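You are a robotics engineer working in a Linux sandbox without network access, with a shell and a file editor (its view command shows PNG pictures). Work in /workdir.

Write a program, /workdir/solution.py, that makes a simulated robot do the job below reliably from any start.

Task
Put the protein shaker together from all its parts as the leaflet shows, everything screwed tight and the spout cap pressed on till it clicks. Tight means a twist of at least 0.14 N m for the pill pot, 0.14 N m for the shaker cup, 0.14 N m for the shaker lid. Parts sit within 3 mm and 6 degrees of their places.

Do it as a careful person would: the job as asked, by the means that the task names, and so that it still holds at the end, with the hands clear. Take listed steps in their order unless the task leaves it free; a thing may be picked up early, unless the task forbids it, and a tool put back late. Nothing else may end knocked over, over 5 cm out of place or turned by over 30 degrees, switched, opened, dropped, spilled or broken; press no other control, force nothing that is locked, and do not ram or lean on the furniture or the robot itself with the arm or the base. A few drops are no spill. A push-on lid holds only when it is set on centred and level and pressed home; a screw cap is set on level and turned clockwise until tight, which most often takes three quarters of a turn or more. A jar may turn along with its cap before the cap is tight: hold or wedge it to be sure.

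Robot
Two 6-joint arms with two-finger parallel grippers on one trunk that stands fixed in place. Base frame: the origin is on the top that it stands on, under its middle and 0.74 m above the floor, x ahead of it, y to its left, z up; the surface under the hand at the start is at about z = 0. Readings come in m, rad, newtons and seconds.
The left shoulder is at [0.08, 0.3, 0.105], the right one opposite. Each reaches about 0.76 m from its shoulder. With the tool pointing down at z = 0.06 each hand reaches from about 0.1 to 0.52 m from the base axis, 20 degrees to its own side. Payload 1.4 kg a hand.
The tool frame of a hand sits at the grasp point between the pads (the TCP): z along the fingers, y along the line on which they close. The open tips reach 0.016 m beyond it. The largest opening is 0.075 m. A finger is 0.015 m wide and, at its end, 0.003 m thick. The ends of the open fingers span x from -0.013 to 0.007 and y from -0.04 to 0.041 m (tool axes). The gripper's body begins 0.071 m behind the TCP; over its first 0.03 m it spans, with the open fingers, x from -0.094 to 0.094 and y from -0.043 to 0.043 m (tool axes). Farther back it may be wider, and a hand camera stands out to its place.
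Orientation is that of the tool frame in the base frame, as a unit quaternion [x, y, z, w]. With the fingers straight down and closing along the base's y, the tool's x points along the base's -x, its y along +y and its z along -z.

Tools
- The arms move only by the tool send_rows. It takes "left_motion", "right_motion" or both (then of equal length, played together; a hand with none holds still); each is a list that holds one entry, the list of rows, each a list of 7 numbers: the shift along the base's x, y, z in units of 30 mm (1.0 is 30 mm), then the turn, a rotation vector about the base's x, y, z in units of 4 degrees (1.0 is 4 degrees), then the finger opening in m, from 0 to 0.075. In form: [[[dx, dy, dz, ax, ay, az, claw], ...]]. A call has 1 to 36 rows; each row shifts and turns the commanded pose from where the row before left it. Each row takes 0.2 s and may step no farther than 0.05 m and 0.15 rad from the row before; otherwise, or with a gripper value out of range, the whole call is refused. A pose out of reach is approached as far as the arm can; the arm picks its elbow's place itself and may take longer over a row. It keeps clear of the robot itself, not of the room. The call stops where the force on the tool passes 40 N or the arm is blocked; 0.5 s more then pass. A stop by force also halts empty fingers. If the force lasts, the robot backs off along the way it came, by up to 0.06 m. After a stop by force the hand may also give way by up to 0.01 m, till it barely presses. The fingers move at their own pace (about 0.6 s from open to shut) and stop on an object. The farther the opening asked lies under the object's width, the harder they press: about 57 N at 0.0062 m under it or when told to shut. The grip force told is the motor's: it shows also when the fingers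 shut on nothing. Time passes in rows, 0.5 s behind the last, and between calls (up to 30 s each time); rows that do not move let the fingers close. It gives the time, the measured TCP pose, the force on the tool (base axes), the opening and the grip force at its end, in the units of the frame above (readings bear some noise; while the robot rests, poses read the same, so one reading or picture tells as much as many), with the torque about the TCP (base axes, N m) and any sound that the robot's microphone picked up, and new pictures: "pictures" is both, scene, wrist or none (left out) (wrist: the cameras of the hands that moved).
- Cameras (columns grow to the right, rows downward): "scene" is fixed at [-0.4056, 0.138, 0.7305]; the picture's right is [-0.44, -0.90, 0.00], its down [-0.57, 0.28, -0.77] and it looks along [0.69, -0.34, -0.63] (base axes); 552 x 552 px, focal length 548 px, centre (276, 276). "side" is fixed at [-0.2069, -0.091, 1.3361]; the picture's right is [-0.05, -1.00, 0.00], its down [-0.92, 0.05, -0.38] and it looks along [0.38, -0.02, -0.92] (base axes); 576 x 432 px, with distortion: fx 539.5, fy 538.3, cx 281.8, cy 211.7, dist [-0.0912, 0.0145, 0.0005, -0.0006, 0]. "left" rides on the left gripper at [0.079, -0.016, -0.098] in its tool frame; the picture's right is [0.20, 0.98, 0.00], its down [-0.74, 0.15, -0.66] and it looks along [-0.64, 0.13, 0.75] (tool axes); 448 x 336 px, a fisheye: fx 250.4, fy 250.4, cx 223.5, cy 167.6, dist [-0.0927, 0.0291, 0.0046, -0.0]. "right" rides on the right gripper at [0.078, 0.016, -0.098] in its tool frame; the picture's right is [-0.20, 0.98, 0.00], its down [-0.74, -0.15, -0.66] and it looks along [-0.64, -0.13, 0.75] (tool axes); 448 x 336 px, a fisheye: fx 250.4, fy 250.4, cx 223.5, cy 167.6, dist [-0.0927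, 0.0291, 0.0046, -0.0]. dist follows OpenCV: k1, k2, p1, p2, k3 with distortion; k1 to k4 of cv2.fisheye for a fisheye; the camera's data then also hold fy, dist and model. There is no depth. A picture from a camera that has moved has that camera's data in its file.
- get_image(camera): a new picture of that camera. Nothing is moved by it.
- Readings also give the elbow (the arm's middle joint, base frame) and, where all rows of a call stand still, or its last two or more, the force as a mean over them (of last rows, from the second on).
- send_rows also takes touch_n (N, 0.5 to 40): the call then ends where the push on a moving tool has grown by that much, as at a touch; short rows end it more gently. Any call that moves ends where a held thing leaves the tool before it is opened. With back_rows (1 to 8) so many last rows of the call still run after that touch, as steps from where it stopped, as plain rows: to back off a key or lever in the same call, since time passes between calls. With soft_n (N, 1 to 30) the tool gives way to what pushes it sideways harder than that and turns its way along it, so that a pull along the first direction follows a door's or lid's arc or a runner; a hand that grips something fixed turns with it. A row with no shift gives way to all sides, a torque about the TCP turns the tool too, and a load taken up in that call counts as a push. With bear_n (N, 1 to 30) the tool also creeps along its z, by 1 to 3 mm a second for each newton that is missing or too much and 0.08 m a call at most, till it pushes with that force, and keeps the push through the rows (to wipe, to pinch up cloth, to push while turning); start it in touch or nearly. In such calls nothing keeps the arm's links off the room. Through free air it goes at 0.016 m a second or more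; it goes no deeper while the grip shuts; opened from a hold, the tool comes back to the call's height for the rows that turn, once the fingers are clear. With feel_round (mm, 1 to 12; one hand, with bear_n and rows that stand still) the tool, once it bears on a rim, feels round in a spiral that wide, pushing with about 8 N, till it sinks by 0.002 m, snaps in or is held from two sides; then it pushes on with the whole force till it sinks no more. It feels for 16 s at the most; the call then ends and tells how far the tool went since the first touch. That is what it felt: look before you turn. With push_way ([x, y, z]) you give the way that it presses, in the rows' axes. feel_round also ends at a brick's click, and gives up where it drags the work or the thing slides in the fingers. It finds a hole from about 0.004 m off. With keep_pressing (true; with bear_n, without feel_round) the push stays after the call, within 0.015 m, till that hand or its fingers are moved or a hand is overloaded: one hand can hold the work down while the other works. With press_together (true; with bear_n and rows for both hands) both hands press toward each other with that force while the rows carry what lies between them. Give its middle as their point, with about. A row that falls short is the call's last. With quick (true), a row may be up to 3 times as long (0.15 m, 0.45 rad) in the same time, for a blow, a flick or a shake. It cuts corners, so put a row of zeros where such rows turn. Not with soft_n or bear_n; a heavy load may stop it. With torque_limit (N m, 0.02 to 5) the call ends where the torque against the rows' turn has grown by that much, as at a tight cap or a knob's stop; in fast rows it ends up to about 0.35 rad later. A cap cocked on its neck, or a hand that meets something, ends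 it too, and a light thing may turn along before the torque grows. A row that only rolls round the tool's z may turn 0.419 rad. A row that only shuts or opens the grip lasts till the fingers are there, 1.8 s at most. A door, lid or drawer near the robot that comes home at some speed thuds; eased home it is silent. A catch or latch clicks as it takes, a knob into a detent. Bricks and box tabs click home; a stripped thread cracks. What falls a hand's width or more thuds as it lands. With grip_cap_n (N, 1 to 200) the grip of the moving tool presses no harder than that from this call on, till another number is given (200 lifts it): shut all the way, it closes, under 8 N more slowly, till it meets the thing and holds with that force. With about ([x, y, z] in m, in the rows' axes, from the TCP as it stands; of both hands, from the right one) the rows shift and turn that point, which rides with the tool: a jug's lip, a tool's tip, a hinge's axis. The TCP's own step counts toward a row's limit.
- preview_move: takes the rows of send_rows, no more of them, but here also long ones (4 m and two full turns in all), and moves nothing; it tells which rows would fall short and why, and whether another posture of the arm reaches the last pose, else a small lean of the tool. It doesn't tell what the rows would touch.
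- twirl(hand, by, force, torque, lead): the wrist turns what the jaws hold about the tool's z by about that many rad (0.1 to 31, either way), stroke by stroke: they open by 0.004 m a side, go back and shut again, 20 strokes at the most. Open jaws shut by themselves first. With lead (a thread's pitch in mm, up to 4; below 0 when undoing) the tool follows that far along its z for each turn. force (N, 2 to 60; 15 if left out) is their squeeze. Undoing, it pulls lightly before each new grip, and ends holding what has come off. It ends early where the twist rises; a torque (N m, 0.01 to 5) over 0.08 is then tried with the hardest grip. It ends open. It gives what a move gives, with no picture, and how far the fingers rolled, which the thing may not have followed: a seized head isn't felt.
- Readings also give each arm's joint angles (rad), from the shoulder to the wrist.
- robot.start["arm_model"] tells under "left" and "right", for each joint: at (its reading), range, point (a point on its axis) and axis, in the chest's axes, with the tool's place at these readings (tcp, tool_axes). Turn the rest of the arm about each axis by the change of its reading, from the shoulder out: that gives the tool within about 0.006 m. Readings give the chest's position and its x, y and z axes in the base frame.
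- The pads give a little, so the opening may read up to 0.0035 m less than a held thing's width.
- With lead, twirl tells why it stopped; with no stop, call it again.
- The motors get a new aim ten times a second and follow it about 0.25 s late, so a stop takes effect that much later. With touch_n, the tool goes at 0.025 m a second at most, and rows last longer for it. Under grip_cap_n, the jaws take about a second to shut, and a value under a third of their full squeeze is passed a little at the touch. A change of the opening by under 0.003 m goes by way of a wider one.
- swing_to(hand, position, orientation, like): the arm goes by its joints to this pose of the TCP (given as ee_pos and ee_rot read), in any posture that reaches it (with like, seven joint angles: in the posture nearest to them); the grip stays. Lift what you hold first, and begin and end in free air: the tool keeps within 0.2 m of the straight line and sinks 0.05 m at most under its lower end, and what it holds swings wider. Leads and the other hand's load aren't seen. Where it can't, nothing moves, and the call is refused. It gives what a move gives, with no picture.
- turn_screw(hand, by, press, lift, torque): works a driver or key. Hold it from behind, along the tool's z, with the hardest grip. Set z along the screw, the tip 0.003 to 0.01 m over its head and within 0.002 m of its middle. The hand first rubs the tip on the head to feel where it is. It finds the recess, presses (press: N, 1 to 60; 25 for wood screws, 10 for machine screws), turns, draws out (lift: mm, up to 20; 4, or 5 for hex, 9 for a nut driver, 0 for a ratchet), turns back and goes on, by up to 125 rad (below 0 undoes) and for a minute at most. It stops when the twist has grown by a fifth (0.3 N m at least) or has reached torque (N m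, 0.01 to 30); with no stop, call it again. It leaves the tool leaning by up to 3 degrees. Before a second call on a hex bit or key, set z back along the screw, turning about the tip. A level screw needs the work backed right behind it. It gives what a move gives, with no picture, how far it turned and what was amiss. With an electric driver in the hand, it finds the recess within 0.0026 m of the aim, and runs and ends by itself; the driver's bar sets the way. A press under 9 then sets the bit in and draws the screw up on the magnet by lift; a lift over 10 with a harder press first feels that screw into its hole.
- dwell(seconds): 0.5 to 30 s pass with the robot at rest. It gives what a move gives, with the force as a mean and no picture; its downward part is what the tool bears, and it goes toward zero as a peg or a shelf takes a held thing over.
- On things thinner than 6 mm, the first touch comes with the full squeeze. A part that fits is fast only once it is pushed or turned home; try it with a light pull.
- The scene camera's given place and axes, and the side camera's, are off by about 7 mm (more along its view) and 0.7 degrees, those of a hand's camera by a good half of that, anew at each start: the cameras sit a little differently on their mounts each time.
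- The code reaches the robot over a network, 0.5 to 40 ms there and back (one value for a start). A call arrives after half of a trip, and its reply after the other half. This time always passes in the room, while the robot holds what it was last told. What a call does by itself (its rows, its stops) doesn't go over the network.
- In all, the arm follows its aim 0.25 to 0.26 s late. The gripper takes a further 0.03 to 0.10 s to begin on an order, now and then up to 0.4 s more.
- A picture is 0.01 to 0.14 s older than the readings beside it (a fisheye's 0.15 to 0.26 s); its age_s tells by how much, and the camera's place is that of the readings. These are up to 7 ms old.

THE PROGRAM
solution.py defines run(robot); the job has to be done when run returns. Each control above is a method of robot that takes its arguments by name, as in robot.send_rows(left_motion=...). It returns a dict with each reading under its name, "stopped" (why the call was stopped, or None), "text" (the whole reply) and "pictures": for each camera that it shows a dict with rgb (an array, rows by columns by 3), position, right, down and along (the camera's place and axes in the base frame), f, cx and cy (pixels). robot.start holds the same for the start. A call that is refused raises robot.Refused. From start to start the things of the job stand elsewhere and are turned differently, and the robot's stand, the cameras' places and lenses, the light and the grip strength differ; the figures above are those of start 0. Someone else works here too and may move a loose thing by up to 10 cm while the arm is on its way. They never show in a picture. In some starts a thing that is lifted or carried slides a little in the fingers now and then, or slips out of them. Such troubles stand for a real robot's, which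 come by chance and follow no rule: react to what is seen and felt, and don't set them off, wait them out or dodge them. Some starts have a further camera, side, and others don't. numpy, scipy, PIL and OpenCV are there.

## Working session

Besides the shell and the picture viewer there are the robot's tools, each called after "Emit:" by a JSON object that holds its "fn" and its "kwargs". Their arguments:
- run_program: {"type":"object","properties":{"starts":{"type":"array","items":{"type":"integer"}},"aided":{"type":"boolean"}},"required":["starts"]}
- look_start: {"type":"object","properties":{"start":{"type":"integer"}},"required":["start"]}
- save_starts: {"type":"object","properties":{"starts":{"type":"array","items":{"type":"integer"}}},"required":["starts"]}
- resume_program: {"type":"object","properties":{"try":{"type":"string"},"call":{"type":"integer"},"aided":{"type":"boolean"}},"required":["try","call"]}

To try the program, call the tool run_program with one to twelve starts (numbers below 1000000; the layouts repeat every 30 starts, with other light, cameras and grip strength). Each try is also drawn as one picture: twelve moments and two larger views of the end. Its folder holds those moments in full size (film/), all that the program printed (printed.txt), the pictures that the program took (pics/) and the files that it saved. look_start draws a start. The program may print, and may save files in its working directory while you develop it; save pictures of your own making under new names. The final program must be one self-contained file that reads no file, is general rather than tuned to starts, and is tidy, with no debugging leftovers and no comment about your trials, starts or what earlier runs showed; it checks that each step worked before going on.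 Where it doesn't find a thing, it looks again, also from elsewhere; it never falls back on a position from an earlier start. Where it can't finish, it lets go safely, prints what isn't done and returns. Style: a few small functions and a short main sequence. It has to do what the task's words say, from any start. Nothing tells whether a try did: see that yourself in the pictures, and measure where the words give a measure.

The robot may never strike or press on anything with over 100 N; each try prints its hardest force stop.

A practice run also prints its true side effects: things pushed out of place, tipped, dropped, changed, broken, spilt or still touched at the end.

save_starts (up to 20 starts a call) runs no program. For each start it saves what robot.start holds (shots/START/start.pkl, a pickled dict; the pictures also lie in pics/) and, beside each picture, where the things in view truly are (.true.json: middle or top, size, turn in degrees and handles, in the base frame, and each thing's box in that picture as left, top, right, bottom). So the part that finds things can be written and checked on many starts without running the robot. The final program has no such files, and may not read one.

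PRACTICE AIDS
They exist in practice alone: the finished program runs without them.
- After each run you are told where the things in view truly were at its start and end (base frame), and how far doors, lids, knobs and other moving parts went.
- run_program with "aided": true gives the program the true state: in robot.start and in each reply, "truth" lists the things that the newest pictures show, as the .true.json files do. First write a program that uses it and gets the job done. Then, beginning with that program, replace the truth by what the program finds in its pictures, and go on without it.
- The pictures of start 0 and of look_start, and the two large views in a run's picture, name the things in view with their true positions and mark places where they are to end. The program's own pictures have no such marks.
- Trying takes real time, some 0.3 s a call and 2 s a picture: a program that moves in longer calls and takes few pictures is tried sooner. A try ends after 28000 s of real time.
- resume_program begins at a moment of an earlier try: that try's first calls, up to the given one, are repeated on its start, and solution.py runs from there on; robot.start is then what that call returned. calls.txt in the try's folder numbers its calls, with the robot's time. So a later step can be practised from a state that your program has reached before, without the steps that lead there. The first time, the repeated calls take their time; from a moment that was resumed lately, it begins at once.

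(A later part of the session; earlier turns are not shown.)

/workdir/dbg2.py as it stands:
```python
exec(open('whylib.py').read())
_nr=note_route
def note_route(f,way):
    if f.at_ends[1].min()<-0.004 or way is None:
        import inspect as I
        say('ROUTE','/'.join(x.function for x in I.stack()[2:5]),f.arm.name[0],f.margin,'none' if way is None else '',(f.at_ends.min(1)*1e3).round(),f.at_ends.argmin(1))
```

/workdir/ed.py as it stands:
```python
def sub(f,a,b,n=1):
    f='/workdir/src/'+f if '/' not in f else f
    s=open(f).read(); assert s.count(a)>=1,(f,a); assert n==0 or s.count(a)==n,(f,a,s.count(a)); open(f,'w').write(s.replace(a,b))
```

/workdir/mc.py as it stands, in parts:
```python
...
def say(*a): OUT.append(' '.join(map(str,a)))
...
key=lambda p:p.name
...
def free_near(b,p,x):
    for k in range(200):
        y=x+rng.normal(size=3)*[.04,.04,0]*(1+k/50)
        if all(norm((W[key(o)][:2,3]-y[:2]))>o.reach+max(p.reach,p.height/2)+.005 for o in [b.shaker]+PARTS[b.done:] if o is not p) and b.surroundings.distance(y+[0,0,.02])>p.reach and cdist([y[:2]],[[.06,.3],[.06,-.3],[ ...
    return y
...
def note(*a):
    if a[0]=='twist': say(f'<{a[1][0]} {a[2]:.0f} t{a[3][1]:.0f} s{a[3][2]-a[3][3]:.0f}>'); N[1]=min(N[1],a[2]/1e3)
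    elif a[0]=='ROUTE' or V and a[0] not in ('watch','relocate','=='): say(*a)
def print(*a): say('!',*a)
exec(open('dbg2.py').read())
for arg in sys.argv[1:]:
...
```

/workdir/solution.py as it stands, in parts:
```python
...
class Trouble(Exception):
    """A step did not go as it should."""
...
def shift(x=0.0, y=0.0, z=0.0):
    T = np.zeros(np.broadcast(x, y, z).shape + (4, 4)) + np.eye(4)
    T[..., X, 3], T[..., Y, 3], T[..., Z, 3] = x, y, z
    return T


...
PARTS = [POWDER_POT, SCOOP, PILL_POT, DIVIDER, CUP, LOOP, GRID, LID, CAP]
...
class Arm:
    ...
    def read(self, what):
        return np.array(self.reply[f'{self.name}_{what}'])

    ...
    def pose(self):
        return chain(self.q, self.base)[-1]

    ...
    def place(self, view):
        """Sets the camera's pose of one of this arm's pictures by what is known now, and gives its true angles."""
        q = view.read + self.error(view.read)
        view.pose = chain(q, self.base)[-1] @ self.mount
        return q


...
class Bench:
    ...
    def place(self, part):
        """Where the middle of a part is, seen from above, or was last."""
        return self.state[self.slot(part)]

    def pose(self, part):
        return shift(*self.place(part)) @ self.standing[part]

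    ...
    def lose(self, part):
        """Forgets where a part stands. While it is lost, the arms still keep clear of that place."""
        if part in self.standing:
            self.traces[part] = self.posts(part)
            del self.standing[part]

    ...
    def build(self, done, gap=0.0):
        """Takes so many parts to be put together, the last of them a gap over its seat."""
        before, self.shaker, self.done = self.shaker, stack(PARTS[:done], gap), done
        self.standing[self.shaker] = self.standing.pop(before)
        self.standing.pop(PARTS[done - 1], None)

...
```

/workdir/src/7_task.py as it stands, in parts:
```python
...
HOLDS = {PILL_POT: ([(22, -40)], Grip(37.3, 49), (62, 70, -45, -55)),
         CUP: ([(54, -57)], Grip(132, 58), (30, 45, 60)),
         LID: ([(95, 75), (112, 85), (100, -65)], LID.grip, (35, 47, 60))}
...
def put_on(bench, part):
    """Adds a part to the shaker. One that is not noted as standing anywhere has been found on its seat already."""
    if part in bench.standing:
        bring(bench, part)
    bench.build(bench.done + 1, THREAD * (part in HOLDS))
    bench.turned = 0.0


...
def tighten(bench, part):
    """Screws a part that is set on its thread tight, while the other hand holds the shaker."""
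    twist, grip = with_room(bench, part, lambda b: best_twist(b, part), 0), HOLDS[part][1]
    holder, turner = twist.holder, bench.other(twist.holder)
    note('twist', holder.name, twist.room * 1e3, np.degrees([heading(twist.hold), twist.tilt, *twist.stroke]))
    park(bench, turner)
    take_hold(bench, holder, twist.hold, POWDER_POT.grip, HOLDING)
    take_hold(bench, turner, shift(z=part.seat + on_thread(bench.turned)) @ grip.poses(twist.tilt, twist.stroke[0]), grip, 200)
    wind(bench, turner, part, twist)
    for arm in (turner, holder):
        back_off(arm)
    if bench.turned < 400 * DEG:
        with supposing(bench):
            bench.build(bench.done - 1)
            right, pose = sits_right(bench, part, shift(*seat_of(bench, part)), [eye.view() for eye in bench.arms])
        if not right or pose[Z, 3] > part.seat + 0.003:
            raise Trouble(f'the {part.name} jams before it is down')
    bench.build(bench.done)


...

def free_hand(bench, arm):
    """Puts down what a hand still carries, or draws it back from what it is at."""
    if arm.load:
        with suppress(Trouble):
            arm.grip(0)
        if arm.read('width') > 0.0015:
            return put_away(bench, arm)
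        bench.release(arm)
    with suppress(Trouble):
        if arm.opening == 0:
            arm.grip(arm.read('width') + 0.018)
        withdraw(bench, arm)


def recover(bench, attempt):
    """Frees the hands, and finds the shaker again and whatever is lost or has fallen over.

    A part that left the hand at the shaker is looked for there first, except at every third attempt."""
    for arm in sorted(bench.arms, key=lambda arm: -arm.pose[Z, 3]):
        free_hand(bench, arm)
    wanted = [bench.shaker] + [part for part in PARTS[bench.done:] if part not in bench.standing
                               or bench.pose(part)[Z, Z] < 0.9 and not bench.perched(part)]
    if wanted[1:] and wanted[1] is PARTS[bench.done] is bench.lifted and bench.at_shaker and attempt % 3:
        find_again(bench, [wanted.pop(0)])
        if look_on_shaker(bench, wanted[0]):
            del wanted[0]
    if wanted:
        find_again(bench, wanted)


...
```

View /workdir/v/a.png

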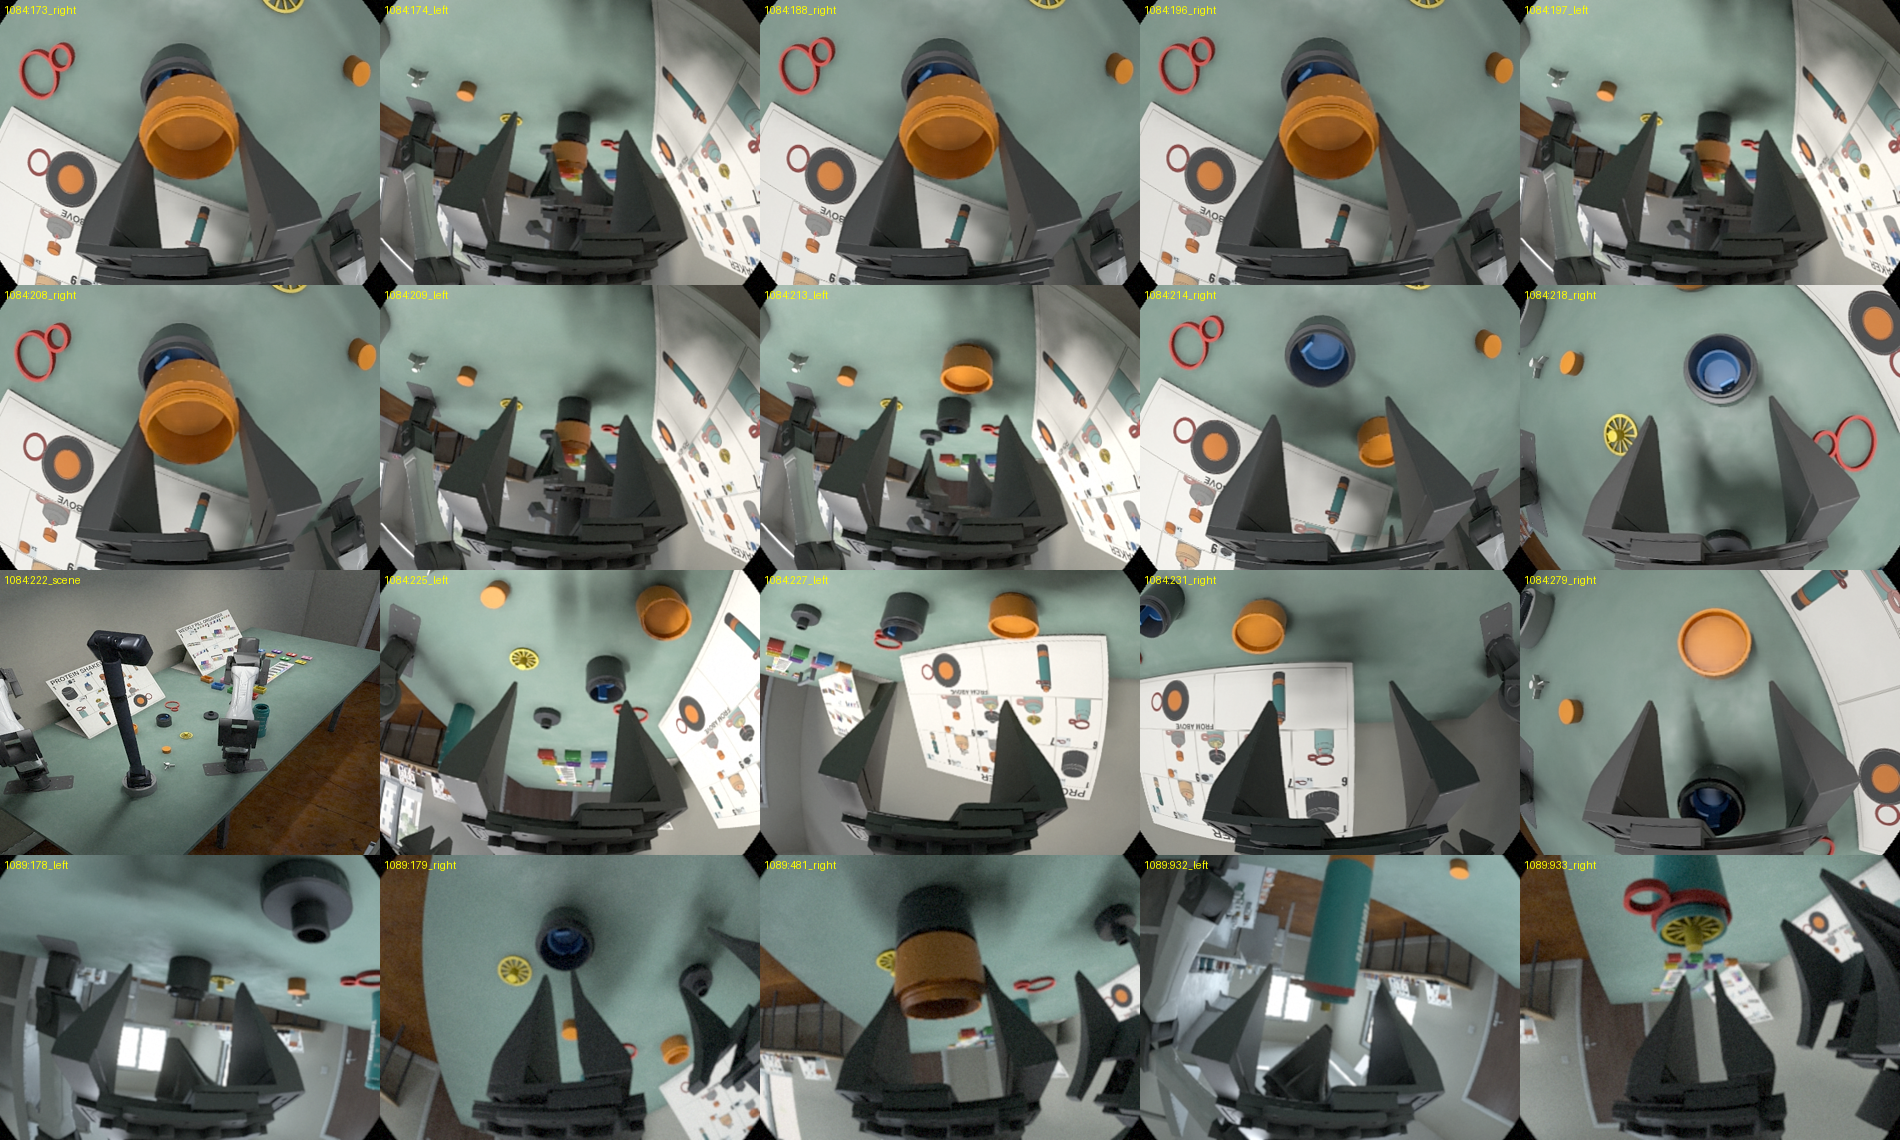

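View /workdir/v/b.png

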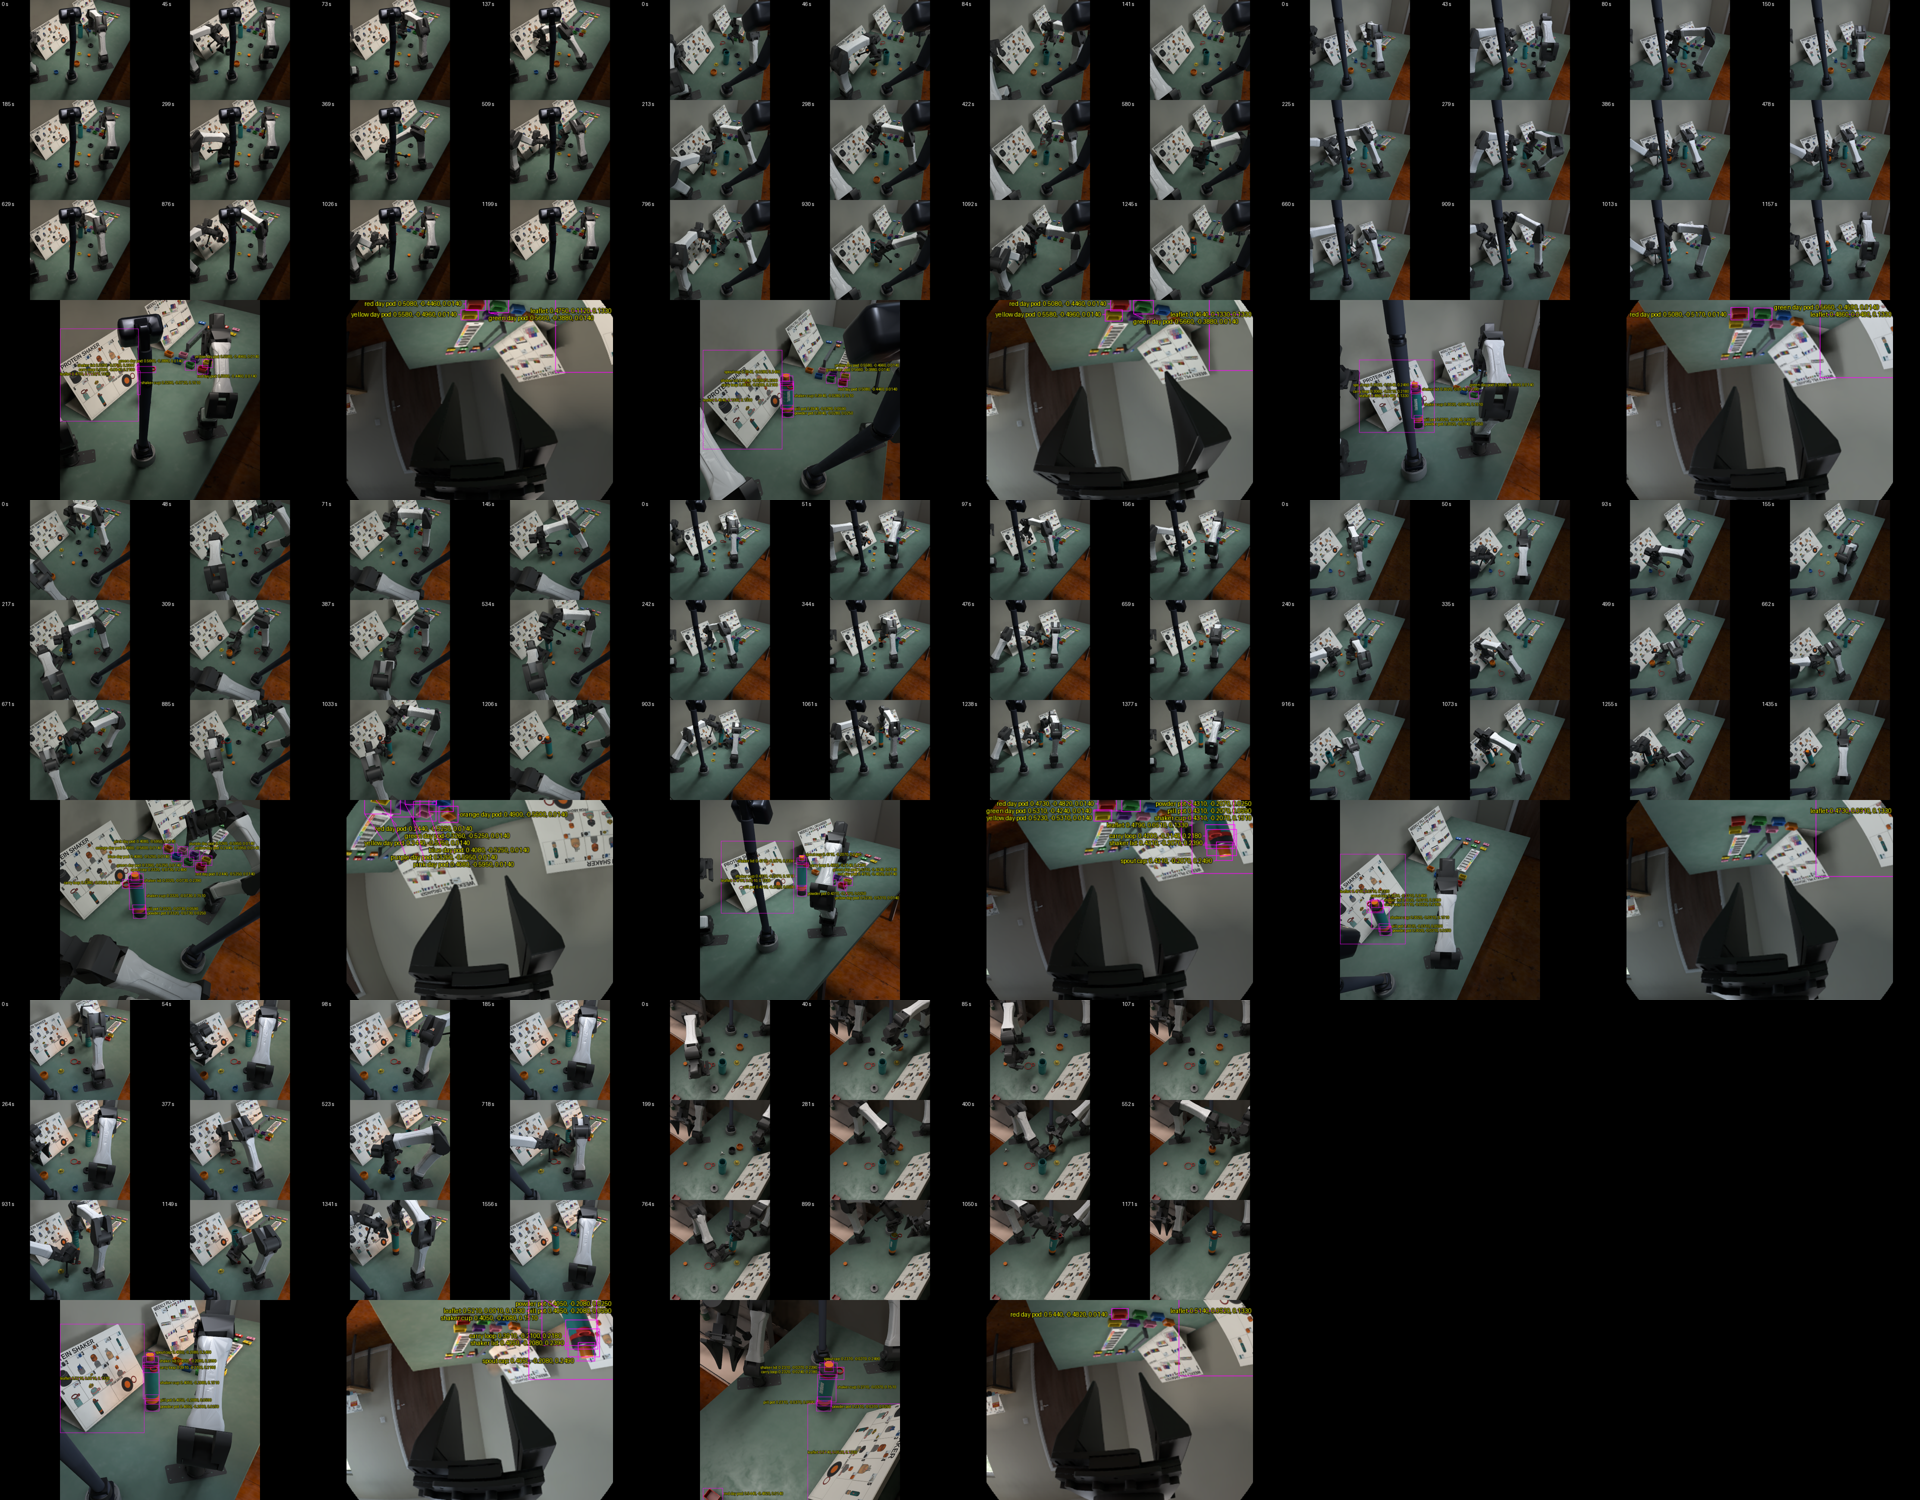

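```bash
cd /workdir; cp src/7_task.py old/7_task_044.py; python3 - <<'E'
from ed import sub
f='7_task.py'
sub(f,'''    """Screws a part that is set on its thread tight, while the other hand holds the shaker."""
''','''    """Screws a part tight, while the other hand holds the shaker. One that has come off its thread is put on again."""
    if part is not PARTS[bench.done - 1]:
        put_on(bench, part)
''')
sub(f,'''def recover(bench, attempt):
''','''def question_last(bench):
    """Takes the part that was last set on the shaker to be lost there, so that it is looked for."""
    bench.note(bench.shaker, shift(*bench.place(bench.shaker)), 0.02)
    bench.lifted, bench.at_shaker = PARTS[bench.done - 1], True
    bench.build(bench.done - 1)


def recover(bench, attempt):
''')
sub(f,'''        free_hand(bench, arm)
    wanted = ''','''        free_hand(bench, arm)
    if attempt % 3 == 2 and PARTS[bench.done - 1] in HOLDS and not bench.turned:
        question_last(bench)
    wanted = ''')
s=open('mc.py').read().replace("exec(open('dbg2.py').read())","""FELL=[0]; _look2=look_at; _ql=question_last
def look_at(b,arm,p):
    if p is b.shaker and b.done==int(os.environ['AT']) and not FELL[0]: b.lose(p); raise Trouble('gone')
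    return _look2(b,arm,p)
def question_last(b):
    p=PARTS[b.done-1]; _ql(b); FELL[0]=1; W[key(p)]=shift(*free_near(b,p,b.pose(b.shaker)[:3,3]))@p.rests[-1]; say('FELL',p.name)
exec(open('dbg2.py').read())""")
open('mc2.py','w').write(s)
E
./build.sh src/dev.py; export OMP_NUM_THREADS=1 OPENBLAS_NUM_THREADS=1 V=1; (AT=3 timeout 80 python3 mc2.py 124:0 & AT=8 timeout 80 python3 mc2.py 7:0; wait) 2>&1 | cut -c1-800; python3 final.py; cp solution.py old/final_045.py; diff old/final_044.py solution.py
```

```text
7:0 ok picks 12 room 11 cpu 34 shake r0 28; TO [365.  -0.]; scoop r-12 19; pill  r0 12; <r 12 t70 s50>; divid l15 19; cup l30 13; <r 13 t45 s90>; carry r38 19; mixin l45 19; lid r40 15; <l 15 t60 s100>; ! Trouble: gone.; <l 15 t60 s100>; ! Trouble: gone.; FELL lid; turn up lid right tilt -126 lean 90 room 11; lid r-126 11; TO [ 236. -409.]; turn up lid right tilt -48 lean 23 room 14; lid r-48 14; TO [ 300. -143.]; lid l40 15; <l 15 t60 s100>; spout l47 18; ! The shaker is put together.
124:0 ok picks 13 room 7 cpu 53 shake r0 29; TO [ 365. -105.]; scoop r0 22; TO [190. 105.]; scoop r8 16; pill  r0 12; <r 12 t70 s60>; ! Trouble: gone.; <r 12 t70 s60>; ! Trouble: gone.; FELL pill pot; turn up pill pot left tilt -126 lean 90 room 11; pill  l-126 11; TO [241.   9.]; turn up pill pot right tilt -42 lean 21 room 7; pill  r-42 7; TO [289.  38.]; ROUTE watch/inspect/recognise l 0.012 none [12. 12.] [15 33]; pill  r0 12; <r 12 t70 s60>; divid r0 14; cup r30 15; <r 15 t60 s90>; carry r38 19; mixin r38 19; lid r40 16; <l 16 t60 s90>; spout r40 20; ! The shaker is put together.
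unused globals []
unused attrs set() set()
1921 lines; over 130: []
1802c1802,1804
<     """Screws a part that is set on its thread tight, while the other hand holds the shaker."""
---
>     """Screws a part tight, while the other hand holds the shaker. One that has come off its thread is put on again."""
>     if part is not PARTS[bench.done - 1]:
>         put_on(bench, part)
1868a1871,1877
> def question_last(bench):
>     """Takes the part that was last set on the shaker to be lost there, so that it is looked for."""
>     bench.note(bench.shaker, shift(*bench.place(bench.shaker)), 0.02)
>     bench.lifted, bench.at_shaker = PARTS[bench.done - 1], True
>     bench.build(bench.done - 1)
> 
> 
1874a1884,1885
>     if attempt % 3 == 2 and PARTS[bench.done - 1] in HOLDS and not bench.turned:
>         question_last(bench)
```

Emit:
{"fn": "run_program", "kwargs": {"starts": [1084], "aided": true}}

```text
start 1084: the program ran to its end; ended at 1142 s after 742 calls; force stops 0; side effects: none; picture: runs/045_start1084/film.png
truly, at the start (base frame, m): powder pot middle [0.359, -0.123, 0.025], turned -166.0 degrees; powder scoop middle [0.441, -0.208, 0.022], turned 38.0 degrees; pill divider middle [0.087, -0.089, 0.012], turned 60.0 degrees; carry loop middle [0.513, -0.154, 0.004], turned -172.0 degrees; mixing grid middle [0.276, -0.175, 0.01], turned -145.0 degrees; pill pot middle [0.292, -0.041, 0.019], turned 173.0 degrees; shaker cup middle [0.252, -0.427, 0.081], turned -76.0 degrees; shaker lid middle [0.405, -0.288, 0.016], turned -116.0 degrees; spout cap middle [0.185, -0.096, 0.01], turned 129.0 degrees; red day pod middle [0.544, -0.482, 0.014], turned -41.0 degrees; green day pod middle [0.602, -0.424, 0.014], turned -48.0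 degrees; blue day pod middle [0.66, -0.366, 0.014], turned -39.0 degrees; leaflet middle [0.522, 0.083, 0.133], turned -45.0 degrees; yellow day pod middle [0.593, -0.531, 0.014], turned -43.0 degrees; purple day pod middle [0.651, -0.473, 0.014], turned -47.0 degrees; pink day pod middle [0.709, -0.415, 0.014], turned -42.0 degrees
truly, at the end (base frame, m): powder pot middle [0.379, -0.1, 0.025], turned 176.0 degrees; powder scoop middle [0.377, -0.102, 0.026], turned -62.0 degrees; pill divider middle [0.38, -0.106, 0.065], turned 177.0 degrees; carry loop middle [0.367, -0.104, 0.218], turned -166.0 degrees; mixing grid middle [0.38, -0.1, 0.234], turned -117.0 degrees; pill pot middle [0.379, -0.1, 0.059], turned -103.0 degrees; shaker cup middle [0.379, -0.1, 0.151], turned 161.0 degrees; shaker lid middle [0.379, -0.1, 0.239], turned 93.0 degrees; spout cap middle [0.379, -0.1, 0.249], turned 69.0 degrees; red day pod middle [0.544, -0.482, 0.014], turned -41.0 degrees
The shaker is put together.
```

```bash
cd /workdir; grep -c truth solution.py; ls -d runs/045*
```

```text
0
runs/045_start1084
```

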